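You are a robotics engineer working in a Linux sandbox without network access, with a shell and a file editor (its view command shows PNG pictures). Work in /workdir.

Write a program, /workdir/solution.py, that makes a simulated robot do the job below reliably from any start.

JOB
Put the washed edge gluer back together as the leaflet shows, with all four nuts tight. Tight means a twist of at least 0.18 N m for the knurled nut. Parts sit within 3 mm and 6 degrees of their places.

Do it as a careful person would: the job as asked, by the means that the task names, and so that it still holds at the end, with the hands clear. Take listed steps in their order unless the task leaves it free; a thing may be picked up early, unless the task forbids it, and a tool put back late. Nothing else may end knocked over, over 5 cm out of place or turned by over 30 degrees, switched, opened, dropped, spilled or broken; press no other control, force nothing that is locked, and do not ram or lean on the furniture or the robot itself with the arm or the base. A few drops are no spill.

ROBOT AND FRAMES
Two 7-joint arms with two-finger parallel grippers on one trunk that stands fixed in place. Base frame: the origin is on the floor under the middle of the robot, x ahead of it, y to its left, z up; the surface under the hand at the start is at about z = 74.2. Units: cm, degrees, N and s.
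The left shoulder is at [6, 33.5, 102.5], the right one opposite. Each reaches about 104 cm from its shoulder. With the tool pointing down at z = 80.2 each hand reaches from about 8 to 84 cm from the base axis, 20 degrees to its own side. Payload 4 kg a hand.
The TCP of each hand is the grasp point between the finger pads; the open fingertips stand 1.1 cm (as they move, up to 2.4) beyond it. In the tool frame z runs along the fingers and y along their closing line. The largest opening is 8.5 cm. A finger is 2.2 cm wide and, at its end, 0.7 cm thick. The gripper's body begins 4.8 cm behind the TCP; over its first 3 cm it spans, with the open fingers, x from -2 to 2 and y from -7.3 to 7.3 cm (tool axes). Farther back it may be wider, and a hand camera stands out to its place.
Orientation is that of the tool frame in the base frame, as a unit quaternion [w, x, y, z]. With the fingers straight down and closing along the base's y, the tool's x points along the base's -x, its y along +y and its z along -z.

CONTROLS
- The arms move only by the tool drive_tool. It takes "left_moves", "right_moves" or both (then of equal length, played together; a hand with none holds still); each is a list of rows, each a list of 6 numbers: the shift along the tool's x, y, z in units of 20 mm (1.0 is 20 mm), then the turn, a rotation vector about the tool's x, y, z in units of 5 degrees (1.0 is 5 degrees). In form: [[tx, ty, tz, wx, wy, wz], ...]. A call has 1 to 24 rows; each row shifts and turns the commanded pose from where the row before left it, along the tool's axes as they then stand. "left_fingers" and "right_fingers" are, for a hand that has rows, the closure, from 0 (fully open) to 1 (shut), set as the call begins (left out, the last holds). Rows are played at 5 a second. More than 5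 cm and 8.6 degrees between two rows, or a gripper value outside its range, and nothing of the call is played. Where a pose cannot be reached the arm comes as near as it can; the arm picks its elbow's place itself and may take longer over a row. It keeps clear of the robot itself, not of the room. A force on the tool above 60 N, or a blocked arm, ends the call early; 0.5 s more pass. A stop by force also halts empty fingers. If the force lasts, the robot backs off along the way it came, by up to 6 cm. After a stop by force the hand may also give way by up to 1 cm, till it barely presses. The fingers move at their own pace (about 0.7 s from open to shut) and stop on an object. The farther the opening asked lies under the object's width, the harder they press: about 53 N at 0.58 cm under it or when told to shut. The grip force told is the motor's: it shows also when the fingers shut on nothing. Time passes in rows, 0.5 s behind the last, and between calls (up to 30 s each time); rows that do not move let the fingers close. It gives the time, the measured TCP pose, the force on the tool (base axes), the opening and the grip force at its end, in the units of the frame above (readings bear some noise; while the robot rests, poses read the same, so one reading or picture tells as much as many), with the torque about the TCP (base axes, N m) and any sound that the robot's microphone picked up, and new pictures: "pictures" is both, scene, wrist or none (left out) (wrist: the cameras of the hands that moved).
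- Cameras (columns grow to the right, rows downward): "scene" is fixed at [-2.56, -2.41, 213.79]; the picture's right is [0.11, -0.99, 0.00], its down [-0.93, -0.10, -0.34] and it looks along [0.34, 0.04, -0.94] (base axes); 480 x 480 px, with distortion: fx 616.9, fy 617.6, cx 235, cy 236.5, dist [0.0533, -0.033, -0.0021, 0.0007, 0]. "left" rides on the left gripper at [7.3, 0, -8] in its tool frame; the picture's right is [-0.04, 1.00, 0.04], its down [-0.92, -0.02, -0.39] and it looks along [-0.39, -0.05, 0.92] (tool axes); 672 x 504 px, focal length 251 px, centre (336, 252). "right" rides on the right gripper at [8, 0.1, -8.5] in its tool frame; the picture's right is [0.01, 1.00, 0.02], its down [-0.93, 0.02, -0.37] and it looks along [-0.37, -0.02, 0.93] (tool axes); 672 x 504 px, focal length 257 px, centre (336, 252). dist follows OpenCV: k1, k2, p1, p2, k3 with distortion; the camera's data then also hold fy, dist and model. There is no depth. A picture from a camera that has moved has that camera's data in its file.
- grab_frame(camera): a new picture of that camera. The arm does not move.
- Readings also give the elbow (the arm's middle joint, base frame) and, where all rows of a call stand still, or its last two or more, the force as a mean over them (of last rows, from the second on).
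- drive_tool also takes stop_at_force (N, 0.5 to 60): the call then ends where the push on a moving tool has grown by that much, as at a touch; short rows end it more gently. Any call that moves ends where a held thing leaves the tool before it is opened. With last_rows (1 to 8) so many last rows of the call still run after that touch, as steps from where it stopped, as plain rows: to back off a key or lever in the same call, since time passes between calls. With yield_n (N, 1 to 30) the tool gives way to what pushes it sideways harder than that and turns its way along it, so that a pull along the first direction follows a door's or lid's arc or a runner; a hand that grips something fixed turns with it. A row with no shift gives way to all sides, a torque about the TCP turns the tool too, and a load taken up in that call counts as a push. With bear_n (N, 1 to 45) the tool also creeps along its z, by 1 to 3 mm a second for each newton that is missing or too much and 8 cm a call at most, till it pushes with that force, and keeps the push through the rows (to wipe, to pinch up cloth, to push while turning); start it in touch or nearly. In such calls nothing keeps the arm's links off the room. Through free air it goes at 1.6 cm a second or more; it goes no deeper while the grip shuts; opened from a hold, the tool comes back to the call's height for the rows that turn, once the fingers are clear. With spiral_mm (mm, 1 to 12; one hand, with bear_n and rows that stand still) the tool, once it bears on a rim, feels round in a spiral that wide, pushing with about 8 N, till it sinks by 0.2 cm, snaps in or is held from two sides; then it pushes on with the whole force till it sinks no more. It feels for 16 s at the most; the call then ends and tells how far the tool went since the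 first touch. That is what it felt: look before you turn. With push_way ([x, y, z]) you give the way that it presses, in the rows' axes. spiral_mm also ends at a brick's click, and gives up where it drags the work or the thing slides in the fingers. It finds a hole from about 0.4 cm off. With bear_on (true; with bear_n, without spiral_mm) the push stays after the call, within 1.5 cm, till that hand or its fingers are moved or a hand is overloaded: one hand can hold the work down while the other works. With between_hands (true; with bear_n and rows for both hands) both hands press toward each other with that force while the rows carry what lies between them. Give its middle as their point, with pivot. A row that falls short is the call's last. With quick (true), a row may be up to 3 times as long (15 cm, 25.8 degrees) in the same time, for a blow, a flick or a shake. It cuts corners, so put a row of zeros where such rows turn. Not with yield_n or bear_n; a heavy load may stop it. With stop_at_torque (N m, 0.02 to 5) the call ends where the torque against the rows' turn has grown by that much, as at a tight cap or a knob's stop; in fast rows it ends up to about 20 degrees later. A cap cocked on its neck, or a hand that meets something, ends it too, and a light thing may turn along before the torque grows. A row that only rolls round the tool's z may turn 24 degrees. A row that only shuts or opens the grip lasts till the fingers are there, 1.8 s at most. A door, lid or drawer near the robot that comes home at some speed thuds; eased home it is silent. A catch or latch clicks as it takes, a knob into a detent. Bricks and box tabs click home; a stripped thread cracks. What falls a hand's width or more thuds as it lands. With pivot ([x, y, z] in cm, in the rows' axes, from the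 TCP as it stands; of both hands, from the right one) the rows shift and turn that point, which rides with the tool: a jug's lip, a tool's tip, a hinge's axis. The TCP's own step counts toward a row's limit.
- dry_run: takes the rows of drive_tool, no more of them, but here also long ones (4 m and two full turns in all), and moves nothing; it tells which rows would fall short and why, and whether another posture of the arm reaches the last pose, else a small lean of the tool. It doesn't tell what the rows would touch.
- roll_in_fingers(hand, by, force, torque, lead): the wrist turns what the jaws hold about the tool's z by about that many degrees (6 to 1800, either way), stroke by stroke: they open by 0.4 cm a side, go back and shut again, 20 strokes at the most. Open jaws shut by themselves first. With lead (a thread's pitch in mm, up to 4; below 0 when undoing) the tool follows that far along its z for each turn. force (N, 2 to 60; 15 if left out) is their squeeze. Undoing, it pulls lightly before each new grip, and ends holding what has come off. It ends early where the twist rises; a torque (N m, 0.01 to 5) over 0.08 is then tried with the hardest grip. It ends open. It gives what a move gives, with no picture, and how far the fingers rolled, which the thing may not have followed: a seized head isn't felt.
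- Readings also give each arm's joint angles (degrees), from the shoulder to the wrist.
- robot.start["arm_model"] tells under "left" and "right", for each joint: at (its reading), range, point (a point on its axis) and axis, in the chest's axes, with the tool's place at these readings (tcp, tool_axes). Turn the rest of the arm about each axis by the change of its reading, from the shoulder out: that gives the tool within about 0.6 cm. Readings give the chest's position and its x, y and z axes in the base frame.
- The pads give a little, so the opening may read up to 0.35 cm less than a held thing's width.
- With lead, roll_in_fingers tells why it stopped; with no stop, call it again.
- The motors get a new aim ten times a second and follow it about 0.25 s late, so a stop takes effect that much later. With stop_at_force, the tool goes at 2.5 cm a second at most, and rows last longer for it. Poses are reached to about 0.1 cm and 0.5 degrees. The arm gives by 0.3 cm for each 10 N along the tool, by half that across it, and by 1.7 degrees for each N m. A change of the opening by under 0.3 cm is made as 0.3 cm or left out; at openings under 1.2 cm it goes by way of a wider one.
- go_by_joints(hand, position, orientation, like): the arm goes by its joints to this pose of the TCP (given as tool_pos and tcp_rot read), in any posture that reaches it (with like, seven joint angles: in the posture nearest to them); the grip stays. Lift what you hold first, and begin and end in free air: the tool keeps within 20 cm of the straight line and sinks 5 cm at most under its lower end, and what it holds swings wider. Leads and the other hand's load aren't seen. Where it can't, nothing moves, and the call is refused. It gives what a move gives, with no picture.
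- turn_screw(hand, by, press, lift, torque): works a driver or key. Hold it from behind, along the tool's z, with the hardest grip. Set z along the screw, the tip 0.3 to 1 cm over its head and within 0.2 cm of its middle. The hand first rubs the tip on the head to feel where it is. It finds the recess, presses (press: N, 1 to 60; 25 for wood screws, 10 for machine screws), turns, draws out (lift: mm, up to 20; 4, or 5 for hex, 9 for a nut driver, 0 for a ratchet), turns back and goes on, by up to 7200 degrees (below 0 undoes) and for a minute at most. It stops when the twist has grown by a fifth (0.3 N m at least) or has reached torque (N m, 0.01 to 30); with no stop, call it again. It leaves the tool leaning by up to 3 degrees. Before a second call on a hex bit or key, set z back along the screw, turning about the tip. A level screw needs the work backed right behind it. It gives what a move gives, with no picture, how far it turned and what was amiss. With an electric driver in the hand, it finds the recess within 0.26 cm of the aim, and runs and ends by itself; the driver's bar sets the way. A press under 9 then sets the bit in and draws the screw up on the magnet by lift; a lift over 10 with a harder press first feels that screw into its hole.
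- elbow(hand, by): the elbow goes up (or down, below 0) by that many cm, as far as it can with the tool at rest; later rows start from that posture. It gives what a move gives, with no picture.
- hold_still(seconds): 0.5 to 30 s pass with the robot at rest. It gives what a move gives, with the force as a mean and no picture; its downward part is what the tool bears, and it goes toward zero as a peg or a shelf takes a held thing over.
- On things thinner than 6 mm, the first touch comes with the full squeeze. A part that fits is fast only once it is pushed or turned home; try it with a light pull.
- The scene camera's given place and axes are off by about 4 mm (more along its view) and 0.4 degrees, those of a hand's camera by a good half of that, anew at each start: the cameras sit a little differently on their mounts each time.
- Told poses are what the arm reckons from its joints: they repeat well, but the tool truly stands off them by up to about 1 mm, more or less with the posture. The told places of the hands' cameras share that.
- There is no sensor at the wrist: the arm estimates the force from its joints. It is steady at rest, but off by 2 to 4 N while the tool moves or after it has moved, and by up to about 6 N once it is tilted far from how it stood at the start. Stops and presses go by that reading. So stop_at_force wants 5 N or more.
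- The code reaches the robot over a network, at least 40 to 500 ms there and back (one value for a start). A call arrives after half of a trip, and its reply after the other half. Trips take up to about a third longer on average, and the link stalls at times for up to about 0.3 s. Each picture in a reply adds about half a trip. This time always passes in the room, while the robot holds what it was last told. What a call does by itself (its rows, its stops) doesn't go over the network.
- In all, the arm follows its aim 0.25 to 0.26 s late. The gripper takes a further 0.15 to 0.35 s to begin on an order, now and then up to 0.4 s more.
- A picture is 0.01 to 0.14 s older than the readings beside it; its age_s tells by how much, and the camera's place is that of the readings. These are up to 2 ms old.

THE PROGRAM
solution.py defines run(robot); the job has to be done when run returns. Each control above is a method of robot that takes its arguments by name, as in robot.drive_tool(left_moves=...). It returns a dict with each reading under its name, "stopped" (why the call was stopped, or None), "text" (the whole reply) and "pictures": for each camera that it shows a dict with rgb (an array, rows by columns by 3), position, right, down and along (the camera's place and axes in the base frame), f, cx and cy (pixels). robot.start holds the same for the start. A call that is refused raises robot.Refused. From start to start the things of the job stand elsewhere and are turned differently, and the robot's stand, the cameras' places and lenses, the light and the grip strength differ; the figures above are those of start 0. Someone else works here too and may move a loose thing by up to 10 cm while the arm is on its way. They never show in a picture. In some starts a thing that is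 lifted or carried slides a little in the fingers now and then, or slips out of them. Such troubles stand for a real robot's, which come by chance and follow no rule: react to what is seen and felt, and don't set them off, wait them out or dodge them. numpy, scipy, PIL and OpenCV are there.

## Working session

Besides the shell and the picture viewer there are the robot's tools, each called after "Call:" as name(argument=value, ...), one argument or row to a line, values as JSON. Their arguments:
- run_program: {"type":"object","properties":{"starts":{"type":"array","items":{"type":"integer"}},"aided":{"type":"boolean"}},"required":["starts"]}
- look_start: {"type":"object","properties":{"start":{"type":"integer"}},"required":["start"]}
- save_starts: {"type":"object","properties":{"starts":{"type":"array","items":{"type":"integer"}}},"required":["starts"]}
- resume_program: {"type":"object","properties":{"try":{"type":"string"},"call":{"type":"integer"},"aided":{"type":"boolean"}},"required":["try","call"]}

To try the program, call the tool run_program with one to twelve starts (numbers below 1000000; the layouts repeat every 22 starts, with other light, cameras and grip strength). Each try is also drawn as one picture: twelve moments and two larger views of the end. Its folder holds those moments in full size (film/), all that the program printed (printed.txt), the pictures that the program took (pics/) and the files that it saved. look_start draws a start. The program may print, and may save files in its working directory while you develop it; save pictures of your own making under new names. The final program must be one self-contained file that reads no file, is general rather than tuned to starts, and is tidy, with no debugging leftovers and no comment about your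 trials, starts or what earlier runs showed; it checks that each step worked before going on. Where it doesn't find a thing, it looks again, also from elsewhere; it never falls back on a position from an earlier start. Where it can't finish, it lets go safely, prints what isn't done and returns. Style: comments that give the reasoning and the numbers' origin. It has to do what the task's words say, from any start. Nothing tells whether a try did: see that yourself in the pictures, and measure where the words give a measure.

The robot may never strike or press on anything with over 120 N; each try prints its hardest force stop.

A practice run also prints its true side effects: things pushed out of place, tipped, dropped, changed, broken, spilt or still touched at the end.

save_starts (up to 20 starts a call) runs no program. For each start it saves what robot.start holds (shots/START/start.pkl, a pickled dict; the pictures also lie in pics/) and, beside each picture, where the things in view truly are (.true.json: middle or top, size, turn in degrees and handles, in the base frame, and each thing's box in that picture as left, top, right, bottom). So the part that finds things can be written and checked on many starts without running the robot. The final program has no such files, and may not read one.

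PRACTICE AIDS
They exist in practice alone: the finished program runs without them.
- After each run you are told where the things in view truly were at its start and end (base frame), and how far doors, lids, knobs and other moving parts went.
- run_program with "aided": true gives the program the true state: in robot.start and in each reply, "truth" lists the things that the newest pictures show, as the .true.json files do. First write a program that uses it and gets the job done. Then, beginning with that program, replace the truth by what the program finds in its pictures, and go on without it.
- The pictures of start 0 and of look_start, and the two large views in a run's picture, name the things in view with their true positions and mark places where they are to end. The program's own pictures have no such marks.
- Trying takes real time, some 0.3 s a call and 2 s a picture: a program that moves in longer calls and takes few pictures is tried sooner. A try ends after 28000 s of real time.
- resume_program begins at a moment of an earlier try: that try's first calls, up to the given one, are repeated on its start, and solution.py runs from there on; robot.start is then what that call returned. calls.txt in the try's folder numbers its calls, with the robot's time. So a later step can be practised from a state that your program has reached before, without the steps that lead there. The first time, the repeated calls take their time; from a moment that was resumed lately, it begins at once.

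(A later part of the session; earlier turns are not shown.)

Call:
run_program(
  starts=[9,1,4,6,10,12,15,17],
  aided=true,
)

```text
start 9: the program ran to its end; ended at 1678 s after 502 calls; force stops 0; side effects: none; picture: runs/028_start9/film.png
truly, at the start (base frame, cm): gluer frame middle [59.7, -3.0, 78.4], turned 118.0 degrees; glue pan middle [45.7, 26.1, 74.6], turned -97.0 degrees; glue roller middle [58.0, 22.7, 75.8], turned -172.0 degrees; pressure roller middle [68.5, 19.8, 74.5], turned -72.0 degrees; bearing block middle [41.5, -13.7, 74.9], turned -63.0 degrees; bearing cap middle [35.3, 13.5, 73.8], turned 137.0 degrees; bearing block middle [66.3, -24.0, 74.9], turned -31.0 degrees; bearing cap middle [49.5, -33.3, 73.8], turned -170.0 degrees; glue wiper middle [42.1, -40.5, 73.9], turned -121.0 degrees; feed table middle [36.2, -1.2, 73.6], turned -170.0 degrees; delivery table middle [42.5, -23.7, 73.6], turned -100.0 degrees; side guide middle [52.2, -21.6, 74.0], turned -124.0 degrees; knurled nut middle [74.9, -15.5, 73.7], turned 11.0 degrees; knurled nut middle [39.1, -8.8, 73.7], turned -32.0 degrees; knurled nut middle [34.6, 22.6, 73.7], turned -126.0 degrees; knurled nut middle [33.9, -10.0, 73.7], turned 92.0 degrees
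truly, at the end (base frame, cm): gluer frame middle [59.7, -3.1, 78.4], turned 118.0 degrees; glue pan middle [59.6, -3.1, 75.9], turned -62.0 degrees; glue roller middle [59.3, -2.4, 78.0], turned 118.0 degrees; pressure roller middle [59.6, -3.0, 81.5], turned -63.0 degrees; bearing block middle [56.9, 2.3, 79.8], turned -62.0 degrees; bearing cap middle [56.9, 2.3, 82.2], turned -62.0 degrees; bearing block middle [62.5, -8.4, 79.8], turned -62.0 degrees; bearing cap middle [62.4, -8.3, 82.2], turned -62.0 degrees; glue wiper middle [57.1, -4.4, 78.3], turned 118.0 degrees; feed table middle [64.9, -0.3, 79.7], turned 118.0 degrees; delivery table middle [54.2, -6.0, 79.7], turned 116.0 degrees; side guide middle [66.9, -1.2, 80.9], turned -62.0 degrees; knurled nut middle [59.0, 3.4, 84.1], turned -32.0 degrees; knurled nut middle [39.1, -8.8, 73.7], turned -32.0 degrees; knurled nut middle [34.6, 22.6, 73.7], turned -126.0 degrees; knurled nut middle [64.7, -7.2, 83.5], turned -76.0 degrees

start 1: the program ran to its end; ended at 1680 s after 524 calls; force stops 0; side effects: gluer nut was dropped, not set down; picture: runs/028_start1/film.png
truly, at the start (base frame, cm): gluer frame middle [49.8, 0.0, 79.0], turned -77.0 degrees; glue pan middle [32.4, 20.5, 75.2], turned 119.0 degrees; glue roller middle [33.3, 0.1, 76.6], turned 91.0 degrees; pressure roller middle [65.1, 26.0, 75.1], turned -4.0 degrees; bearing block middle [43.7, -26.1, 75.5], turned -169.0 degrees; bearing cap middle [53.0, -38.3, 74.4], turned -146.0 degrees; bearing block middle [66.1, 1.8, 75.5], turned 115.0 degrees; bearing cap middle [51.4, -27.8, 74.4], turned 167.0 degrees; glue wiper middle [40.7, 14.9, 74.5], turned 80.0 degrees; feed table middle [33.7, -30.5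, 74.1], turned 32.0 degrees; delivery table middle [32.0, 2.7, 74.1], turned 94.0 degrees; side guide middle [42.0, 27.1, 74.6], turned 72.0 degrees; knurled nut middle [62.9, 9.2, 74.3], turned -61.0 degrees; knurled nut middle [37.2, -12.9, 74.3], turned 88.0 degrees; knurled nut middle [62.3, -10.4, 74.3], turned 8.0 degrees; knurled nut middle [60.3, -25.2, 74.3], turned -65.0 degrees
truly, at the end (base frame, cm): gluer frame middle [49.8, 0.0, 79.0], turned -77.0 degrees; glue pan middle [49.8, 0.0, 76.5], turned 103.0 degrees; glue roller middle [50.0, -0.8, 78.6], turned -76.0 degrees; pressure roller middle [49.8, -0.1, 82.1], turned -77.0 degrees; bearing block middle [51.2, -5.9, 80.4], turned 103.0 degrees; bearing cap middle [48.3, 5.8, 82.8], turned 103.0 degrees; bearing block middle [48.3, 5.8, 80.4], turned -77.0 degrees; bearing cap middle [51.1, -6.0, 82.8], turned 104.0 degrees; glue wiper middle [52.6, 0.7, 78.9], turned -77.0 degrees; feed table middle [33.7, -30.5, 74.1], turned 32.0 degrees; delivery table middle [32.0, 2.7, 74.1], turned 94.0 degrees; side guide middle [42.0, 27.1, 74.6], turned 72.0 degrees; knurled nut middle [62.9, 9.2, 74.3], turned -61.0 degrees; knurled nut middle [44.5, -5.7, 75.7], turned 46.0 degrees; knurled nut middle [62.3, -10.4, 74.3], turned 8.0 degrees; knurled nut middle [60.3, -25.2, 74.3], turned -65.0 degrees
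truly, parts that move: small blank side panel turns from 180 (shut) to 0 (open) degrees: -0 at the start, -0 to -0 on the way, -0 at the end

start 4: the program ran to its end; ended at 1301 s after 405 calls; force stops 0; side effects: none; picture: runs/028_start4/film.png
truly, at the start (base frame, cm): gluer frame middle [51.7, -1.9, 79.2], turned -86.0 degrees; glue pan middle [35.9, 13.8, 75.4], turned -152.0 degrees; glue roller middle [49.6, 20.2, 77.1], turned -95.0 degrees; pressure roller middle [64.7, 23.0, 75.3], turned 57.0 degrees; bearing block middle [69.5, -10.7, 75.7], turned 44.0 degrees; bearing cap middle [50.8, -19.8, 74.6], turned 33.0 degrees; bearing block middle [79.0, -32.3, 75.7], turned -1.0 degrees; bearing cap middle [70.7, -42.3, 74.6], turned 53.0 degrees; glue wiper middle [39.8, 26.0, 74.7], turned 92.0 degrees; feed table middle [34.4, -1.4, 74.3], turned -11.0 degrees; delivery table middle [37.8, -21.1, 74.3], turned 159.0 degrees; side guide middle [43.6, -26.5, 74.8], turned -170.0 degrees; knurled nut middle [58.1, -22.8, 74.5], turned 129.0 degrees; knurled nut middle [47.3, -38.6, 74.5], turned 75.0 degrees; knurled nut middle [43.4, 36.2, 74.5], turned 95.0 degrees; knurled nut middle [52.5, -33.1, 74.5], turned 100.0 degrees
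truly, at the end (base frame, cm): gluer frame middle [51.7, -1.9, 79.2], turned -86.0 degrees; glue pan middle [51.6, -1.9, 76.8], turned -87.0 degrees; glue roller middle [51.7, -2.7, 78.9], turned -86.0 degrees; pressure roller middle [64.7, 23.0, 75.3], turned 57.0 degrees; bearing block middle [51.3, 4.1, 80.7], turned -86.0 degrees; bearing cap middle [50.8, -19.8, 74.6], turned 33.0 degrees; bearing block middle [97.5, -22.1, 74.7], turned 168.0 degrees; bearing cap middle [70.7, -42.3, 74.6], turned 53.0 degrees; glue wiper middle [54.6, -1.7, 79.2], turned -86.0 degrees; feed table middle [34.4, -1.4, 74.3], turned -11.0 degrees; delivery table middle [37.8, -21.1, 74.3], turned 159.0 degrees; side guide middle [43.6, -26.5, 74.8], turned -170.0 degrees; knurled nut middle [58.1, -22.8, 74.5], turned 129.0 degrees; knurled nut middle [47.3, -38.6, 74.5], turned 75.0 degrees; knurled nut middle [43.4, 36.2, 74.5], turned 95.0 degrees; knurled nut middle [52.5, -33.1, 74.5], turned 100.0 degrees

start 6: the program ran to its end; ended at 2376 s after 799 calls; force stops 0; side effects: gluer nut was dropped, not set down; picture: runs/028_start6/film.png
truly, at the start (base frame, cm): gluer frame middle [58.1, -8.7, 79.3], turned -110.0 degrees; glue pan middle [38.7, 18.3, 75.4], turned -168.0 degrees; glue roller middle [50.1, 12.4, 76.2], turned 113.0 degrees; pressure roller middle [64.8, 20.3, 77.2], turned 95.0 degrees; bearing block middle [61.0, -26.7, 75.8], turned 18.0 degrees; bearing cap middle [48.0, -37.4, 74.7], turned 138.0 degrees; bearing block middle [48.5, -22.6, 75.8], turned -30.0 degrees; bearing cap middle [66.2, -37.9, 74.7], turned -80.0 degrees; glue wiper middle [51.9, 35.2, 74.8], turned -36.0 degrees; feed table middle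 [41.1, -17.8, 74.4], turned -80.0 degrees; delivery table middle [37.2, -36.2, 74.4], turned -155.0 degrees; side guide middle [32.8, -23.3, 74.9], turned 24.0 degrees; knurled nut middle [40.3, 2.3, 74.6], turned -1.0 degrees; knurled nut middle [38.0, 5.7, 74.6], turned -7.0 degrees; knurled nut middle [33.3, -5.6, 74.6], turned -90.0 degrees; knurled nut middle [38.1, -28.1, 74.6], turned 137.0 degrees
truly, at the end (base frame, cm): gluer frame middle [58.1, -8.7, 79.3], turned -110.0 degrees; glue pan middle [58.0, -8.7, 76.8], turned -110.0 degrees; glue roller middle [57.8, -9.3, 78.9], turned -111.0 degrees; pressure roller middle [58.1, -8.8, 82.5], turned 70.0 degrees; bearing block middle [55.9, -14.5, 80.7], turned -110.0 degrees; bearing cap middle [56.0, -14.5, 83.2], turned -111.0 degrees; bearing block middle [60.2, -2.9, 80.7], turned 70.0 degrees; bearing cap middle [60.2, -3.0, 83.2], turned 70.0 degrees; glue wiper middle [60.9, -9.7, 79.2], turned -111.0 degrees; feed table middle [52.4, -6.7, 80.6], turned -111.0 degrees; delivery table middle [64.0, -10.9, 80.6], turned -111.0 degrees; side guide middle [51.9, -4.5, 81.8], turned -110.0 degrees; knurled nut middle [40.3, 2.3, 74.6], turned -1.0 degrees; knurled nut middle [38.0, 5.7, 74.6], turned -7.0 degrees; knurled nut middle [54.7, -0.6, 75.9], turned -140.0 degrees; knurled nut middle [38.1, -28.1, 74.6], turned 137.0 degrees

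start 10: the program ran to its end; ended at 2292 s after 761 calls; force stops 0; side effects: none; picture: runs/028_start10/film.png
truly, at the start (base frame, cm): gluer frame middle [54.9, -3.4, 79.1], turned -81.0 degrees; glue pan middle [34.6, 2.4, 75.4], turned -168.0 degrees; glue roller middle [48.4, 23.7, 76.2], turned 81.0 degrees; pressure roller middle [39.8, 16.9, 75.3], turned -99.0 degrees; bearing block middle [62.1, -22.7, 75.7], turned 142.0 degrees; bearing cap middle [50.2, -20.5, 74.6], turned -6.0 degrees; bearing block middle [67.3, -15.6, 75.7], turned 173.0 degrees; bearing cap middle [43.4, -35.6, 74.6], turned -102.0 degrees; glue wiper middle [65.5, 9.0, 74.7], turned -16.0 degrees; feed table middle [40.7, -16.8, 74.3], turned 174.0 degrees; delivery table middle [61.0, -32.1, 74.3], turned 62.0 degrees; side guide middle [35.0, 19.3, 74.8], turned -58.0 degrees; knurled nut middle [34.8, -22.8, 74.5], turned 132.0 degrees; knurled nut middle [45.7, -26.3, 74.5], turned -94.0 degrees; knurled nut middle [38.2, -39.9, 74.5], turned -119.0 degrees; knurled nut middle [35.4, -29.8, 74.5], turned -108.0 degrees
truly, at the end (base frame, cm): gluer frame middle [55.0, -3.2, 79.1], turned -83.0 degrees; glue pan middle [55.0, -3.2, 76.7], turned -83.0 degrees; glue roller middle [55.1, -4.0, 78.7], turned -82.0 degrees; pressure roller middle [55.0, -3.1, 82.2], turned 97.0 degrees; bearing block middle [55.8, -9.2, 80.5], turned -83.0 degrees; bearing cap middle [55.8, -9.2, 82.9], turned -82.0 degrees; bearing block middle [54.2, 2.8, 80.5], turned -82.0 degrees; bearing cap middle [54.2, 2.7, 82.9], turned 97.0 degrees; glue wiper middle [57.9, -2.9, 79.1], turned -83.0 degrees; feed table middle [49.2, -4.0, 80.4], turned -83.0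 degrees; delivery table middle [61.1, -2.4, 80.4], turned -82.0 degrees; side guide middle [47.7, -2.3, 81.6], turned 97.0 degrees; knurled nut middle [34.8, -22.8, 74.5], turned 132.0 degrees; knurled nut middle [45.7, -26.3, 74.5], turned -94.0 degrees; knurled nut middle [38.2, -39.9, 74.5], turned -119.0 degrees; knurled nut middle [51.8, 2.4, 84.2], turned -60.0 degrees

start 12: the program ran to its end; ended at 2646 s after 750 calls; force stops 0; side effects: none; picture: runs/028_start12/film.png
truly, at the start (base frame, cm): gluer frame middle [58.7, -1.0, 80.2], turned 92.0 degrees; glue pan middle [37.3, 15.7, 76.3], turned 84.0 degrees; glue roller middle [58.8, 21.8, 77.6], turned -172.0 degrees; pressure roller middle [54.4, 32.0, 76.2], turned 85.0 degrees; bearing block middle [71.4, -17.7, 76.6], turned -81.0 degrees; bearing cap middle [46.4, 18.1, 75.5], turned 151.0 degrees; bearing block middle [67.9, -35.2, 76.6], turned 50.0 degrees; bearing cap middle [46.9, -38.1, 75.5], turned 4.0 degrees; glue wiper middle [45.7, 32.0, 75.6], turned 55.0 degrees; feed table middle [41.7, -9.6, 75.2], turned 140.0 degrees; delivery table middle [47.8, -21.3, 75.2], turned 63.0 degrees; side guide middle [61.1, -24.9, 75.7], turned -150.0 degrees; knurled nut middle [52.8, -15.3, 75.4], turned 49.0 degrees; knurled nut middle [58.7, -32.3, 75.4], turned -160.0 degrees; knurled nut middle [37.6, 6.1, 75.4], turned -24.0 degrees; knurled nut middle [43.2, -1.8, 75.4], turned -84.0 degrees
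truly, at the end (base frame, cm): gluer frame middle [58.7, -1.1, 80.2], turned 92.0 degrees; glue pan middle [58.8, -1.1, 77.7], turned 92.0 degrees; glue roller middle [58.7, -0.4, 79.9], turned 92.0 degrees; pressure roller middle [58.7, -1.0, 83.5], turned 93.0 degrees; bearing block middle [59.0, -7.3, 81.7], turned 92.0 degrees; bearing cap middle [58.4, 5.3, 84.3], turned 92.0 degrees; bearing block middle [58.5, 5.3, 81.7], turned 92.0 degrees; bearing cap middle [59.0, -7.3, 84.2], turned 92.0 degrees; glue wiper middle [54.1, -1.9, 79.0], turned 84.0 degrees; feed table middle [55.7, -3.6, 84.5], turned 134.0 degrees; delivery table middle [52.1, -1.3, 81.6], turned 94.0 degrees; side guide middle [59.9, -25.0, 75.7], turned 165.0 degrees; knurled nut middle [61.6, -7.2, 85.5], turned 99.0 degrees; knurled nut middle [58.7, -32.3, 75.4], turned -160.0 degrees; knurled nut middle [55.8, 2.8, 80.5], turned 148.0 degrees; knurled nut middle [43.2, -1.8, 75.4], turned -84.0 degrees
truly, parts that move: small blank side panel turns from 180 (shut) to 0 (open) degrees: -0 at the start, -0 to -0 on the way, -0 at the end

start 15: the program ran to its end; ended at 1695 s after 574 calls; force stops 0; side effects: none; picture: runs/028_start15/film.png
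truly, at the start (base frame, cm): gluer frame middle [57.6, 8.4, 78.1], turned -92.0 degrees; glue pan middle [35.2, 20.0, 74.4], turned -176.0 degrees; glue roller middle [38.5, 31.6, 75.2], turned -13.0 degrees; pressure roller middle [60.2, 27.4, 76.1], turned -89.0 degrees; bearing block middle [36.7, 6.4, 74.7], turned 96.0 degrees; bearing cap middle [57.9, -27.9, 73.7], turned -34.0 degrees; bearing block middle [58.8, -13.3, 74.7], turned -51.0 degrees; bearing cap middle [40.8, 13.8, 73.7], turned -85.0 degrees; glue wiper middle [72.9, -9.6, 73.8], turned -61.0 degrees; feed table middle [36.6, -6.2, 73.4], turned -91.0 degrees; delivery table middle [43.7, -18.8, 73.4], turned -158.0 degrees; side guide middle [66.5, 24.4, 73.9], turned -160.0 degrees; knurled nut middle [47.6, -8.7, 73.6], turned -105.0 degrees; knurled nut middle [40.0, -34.4, 73.6], turned 4.0 degrees; knurled nut middle [65.7, -8.1, 73.6], turned 68.0 degrees; knurled nut middle [76.6, -28.1, 73.6], turned 179.0 degrees
truly, at the end (base frame, cm): gluer frame middle [57.6, 8.4, 78.1], turned -92.0 degrees; glue pan middle [57.6, 8.4, 75.7], turned -92.0 degrees; glue roller middle [57.6, 7.7, 77.8], turned -92.0 degrees; pressure roller middle [57.6, 8.4, 81.2], turned -92.0 degrees; bearing block middle [57.4, 2.6, 79.5], turned -92.0 degrees; bearing cap middle [57.9, -27.9, 73.7], turned -34.0 degrees; bearing block middle [57.8, 14.3, 79.5], turned -92.0 degrees; bearing cap middle [53.6, 11.3, 75.1], turned 8.0 degrees; glue wiper middle [60.5, 8.3, 78.1], turned -92.0 degrees; feed table middle [36.6, -6.2, 73.4], turned -91.0 degrees; delivery table middle [43.7, -18.8, 73.4], turned -158.0 degrees; side guide middle [66.5, 24.4, 73.9], turned -160.0 degrees; knurled nut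 middle [47.6, -8.7, 73.6], turned -105.0 degrees; knurled nut middle [40.0, -34.4, 73.6], turned 4.0 degrees; knurled nut middle [65.7, -8.1, 73.6], turned 68.0 degrees; knurled nut middle [76.6, -28.1, 73.6], turned 179.0 degrees
truly, parts that move: small blank side panel turns from 180 (shut) to 0 (open) degrees: -0 at the start, -0 to -0 on the way, -0 at the end

start 17: the program ran to its end; ended at 2651 s after 857 calls; force stops 0; side effects: none; picture: runs/028_start17/film.png
truly, at the start (base frame, cm): gluer frame middle [50.4, -1.5, 80.0], turned -86.0 degrees; glue pan middle [37.0, 13.7, 76.2], turned 60.0 degrees; glue roller middle [49.7, 32.7, 77.0], turned -101.0 degrees; pressure roller middle [68.4, 26.6, 76.1], turned -33.0 degrees; bearing block middle [53.7, -14.2, 76.5], turned -120.0 degrees; bearing cap middle [61.9, -23.3, 75.4], turned 38.0 degrees; bearing block middle [46.9, -35.4, 76.5], turned 114.0 degrees; bearing cap middle [61.5, -33.6, 75.4], turned 5.0 degrees; glue wiper middle [35.5, -3.4, 75.5], turned -102.0 degrees; feed table middle [43.6, -19.2, 75.1], turned 84.0 degrees; delivery table middle [31.8, -40.3, 75.1], turned -104.0 degrees; side guide middle [35.0, -15.3, 75.6], turned -3.0 degrees; knurled nut middle [43.5, 12.0, 75.3], turned -25.0 degrees; knurled nut middle [72.3, -33.7, 75.3], turned 80.0 degrees; knurled nut middle [37.2, 31.4, 75.3], turned -137.0 degrees; knurled nut middle [55.1, -21.8, 75.3], turned -65.0 degrees
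truly, at the end (base frame, cm): gluer frame middle [50.4, -1.5, 80.0], turned -86.0 degrees; glue pan middle [50.4, -1.5, 77.6], turned -86.0 degrees; glue roller middle [50.5, -2.3, 79.7], turned -86.0 degrees; pressure roller middle [50.4, -1.6, 83.3], turned -86.0 degrees; bearing block middle [50.9, -7.7, 81.5], turned -86.0 degrees; bearing cap middle [50.0, 4.6, 84.0], turned -86.0 degrees; bearing block middle [50.0, 4.6, 81.5], turned -86.0 degrees; bearing cap middle [50.9, -7.7, 84.0], turned 94.0 degrees; glue wiper middle [53.4, -1.3, 80.0], turned -86.0 degrees; feed table middle [44.4, -2.0, 81.4], turned -87.0 degrees; delivery table middle [56.8, -1.1, 81.4], turned -86.0 degrees; side guide middle [42.9, -0.2, 82.6], turned 94.0 degrees; knurled nut middle [43.5, 13.0, 75.3], turned -22.0 degrees; knurled nut middle [72.3, -33.7, 75.3], turned 80.0 degrees; knurled nut middle [47.5, 4.4, 85.2], turned -26.0 degrees; knurled nut middle [55.1, -21.8, 75.3], turned -65.0 degrees
```

```bash
cd /workdir && ls && wc -l src/*.py devtail.py && cat build.py
```

```text
a1.py
a10.py
a2.py
a3.py
a4.py
a5.py
a6.py
a7.py
a8.py
a9.py
base.py
build.py
cal.pkl
det_0.pkl
det_1.pkl
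det_10.pkl
det_2.pkl
det_3.pkl
det_4.pkl
det_5.pkl
det_6.pkl
det_7.pkl
det_8.pkl
det_9.pkl
dev0.py
devtail.py
dim0.pkl
dim5.pkl
e1.py
ed.py
ep.py
fin.py
fr.pkl
held.pkl
lib.py
mont.py
o1.txt
o2.txt
ov.py
pics
runs
shots
solution.py
src
src_014
src_015
src_024
start0
t1.py
t10.py
t11.py
t12.py
t13.py
t14.py
t15.py
t16.py
t17.py
t18.py
t19.py
t2.py
t20.py
t3.py
t4.py
t5.py
t6.py
t7.py
t8.py
t9.py
tones.pkl
tp.py
tp2.py
tr.py
v
x1.py
x2.py
x3.py
x4.py
x5.py
   82 src/10_geom.py
  211 src/20_shapes.py
  169 src/30_kinds.py
  387 src/40_vision.py
  184 src/50_arm.py
  152 src/60_world.py
  131 src/70_plan.py
  367 src/80_job.py
    6 src/90_run.py
   82 devtail.py
 1771 total
"""build.py [state.pkl] : development build of solution.py"""
import glob,sys,base64,zlib
s=''.join(open(f).read() for f in sorted(glob.glob('/workdir/src/*.py')))+open('/workdir/devtail.py').read()
r=base64.b64encode(zlib.compress(open(sys.argv[1],'rb').read())).decode() if len(sys.argv)>1 and sys.argv[1]!='-' else ''
s+='RESUME = %r\n'%r
if len(sys.argv)>2: s+=open(sys.argv[2]).read()
open('/workdir/solution.py','w').write(s); compile(s,'solution.py','exec')
import dis,builtins,types
def undefined(s):
    g={'__name__':'builtins'}; c=compile(s,'solution.py','exec'); exec(c,g); bad=set()
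    def walk(c):
        for i in dis.get_instructions(c):
            if i.opname=='LOAD_GLOBAL' and i.argval not in g and not hasattr(builtins,i.argval): bad.add(i.argval)
        for k in c.co_consts:
            if isinstance(k,types.CodeType): walk(k)
    walk(c); return bad
print('built; undefined:',undefined(s))
```

```bash
cd /workdir && python ep.py 028 2>&1 | cut -c1-260 | head -80; grep -il blocked runs/028*/printed.txt runs/028*/*/printed.txt 2>/dev/null
```

```text
028/1 c136 NAT bearing block di: STUCK (44,-26,t179) STUCK (47,-27,t90) (55,-17,t180) ok
028/1 c297 bearing cap: (54,-16,t90) (43,-17,t0) ok
028/1 c386 NAT knurled nut did : STUCK (36,-13,t90) (37,-5,t2)
028/1 c453 knurled nut: (43,-6,t2) SNAG (44,-6,t37) MISS a pose is out of the left arm's reach a pose is out of the left arm's reach a pose is out of the left arm's reach a pose is out of the left arm's reach GAVEUP
028/1 c524 NAT se is out of the: a pose is out of the left arm's reach a pose is out of the left arm's reach a pose is out of the left arm's reach a pose is out of the left arm's reach a pose is out of the left arm's reach a pose is out of the left arm's reach
028/1 c524 NAT se is out of the: a pose is out of the left arm's reach a pose is out of the left arm's reach a pose is out of the left arm's reach a pose is out of the left arm's reach a pose is out of the left arm's reach a pose is out of the left arm's reach
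028/1 c524 NAT se is out of the: a pose is out of the left arm's reach a pose is out of the left arm's reach a pose is out of the left arm's reach a pose is out of the left arm's reach a pose is out of the left arm's reach a pose is out of the left arm's reach
028/1 c524 NAT se is out of the: a pose is out of the left arm's reach a pose is out of the left arm's reach a pose is out of the left arm's reach a pose is out of the left arm's reach a pose is out of the left arm's reach a pose is out of the left arm's reach
028/1 c524 NAT se is out of the: a pose is out of the left arm's reach a pose is out of the left arm's reach a pose is out of the left arm's reach a pose is out of the left arm's reach a pose is out of the left arm's reach a pose is out of the left arm's reach
028/1 c524 NAT se is out of the: a pose is out of the left arm's reach a pose is out of the left arm's reach a pose is out of the left arm's reach a pose is out of the left arm's reach a pose is out of the left arm's reach a pose is out of the left arm's reach
028/10 c77 glue roller: (54,-0,t91) ok
028/10 c163 bearing block: (66,-15,t180) ok
028/10 c241 pressure roller: (52,-2,t38) STUCK (52,-1,t143) ok
028/10 c348 bearing cap: (45,-34,t1) ok
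028/10 c401 NAT ped in row 4 (ri: stopped in row 4 (right hand): the held thing left (50,-21,t1) ok
028/10 c455 knurled nut: (42,-48,t179) (34,-8,t90) (40,-5,t1) ok
028/10 c648 delivery table: (63,-24,t0) ok
028/10 c700 NAT feed table did n: STUCK (40,-17,t0) ok
028/12 c75 glue roller: (69,10,t9) ok
028/12 c130 glue wiper: (54,-2,t149) NOARM NOARM* GAVEUP
028/12 c195 bearing block: (63,-25,t90) (70,-17,t90) (76,-14,t180) ok
028/12 c376 bearing cap: (48,13,t179) (46,13,t90) (43,22,t0) ok
028/12 c500 knurled nut: (43,-2,t2) GONE (53,-15,t1) ok
028/12 c619 feed table: UNSEEN* GAVEUP
028/15 c76 glue roller: (42,27,t174) STUCK (42,26,t98) ok
028/15 c197 glue wiper: (58,-9,t93) (64,-20,t90) (64,-20,t1) ok
028/15 c326 bearing block: (50,15,t90) (40,4,t89) (70,-20,t180) ok
028/15 c496 bearing cap: (54,11,t91) SNAG (54,11,t90) SNAG (54,11,t90) NOARM NOARM* GAVEUP
028/17 c55 glue pan: (40,12,t11) ok
028/17 c110 glue roller: (51,31,t99) ok
028/17 c165 glue wiper: (33,3,t2) ok
028/17 c222 bearing block: (33,-29,t90) (34,-5,t180) ok
028/17 c314 bearing block: (41,-37,t89) (49,-29,t180) ok
028/17 c514 NAT fingers missed t: MISS (58,-32,t1)
028/17 c546 bearing cap: (64,-6,t92) (34,16,t91) (34,7,t1) ok
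028/17 c672 knurled nut: (43,18,t0) ok
028/17 c777 side guide: (43,6,t89) (31,-8,t179) ok
028/4 c55 glue pan: (52,-1,t6) ok
028/4 c163 bearing block: (71,-12,t91) (64,-17,t179) ok
028/4 c257 bearing block: UNSEEN* GAVEUP
028/6 c97 glue wiper: (54,32,t68) (46,10,t90) (46,25,t90) (46,10,t1) ok
028/6 c251 bearing block: (51,-2,t90) (40,-8,t90) (40,-8,t179) ok
028/6 c459 knurled nut: UNSEEN (52,-2,t30) MISS UNSEEN GAVEUP
028/6 c714 delivery table: (51,-29,t0) ok
028/9 c75 glue roller: (62,10,t75) ok
028/9 c194 pressure roller: (62,-0,t43) ok
028/9 c339 knurled nut: (34,-10,t140) (47,5,t0) ok
```

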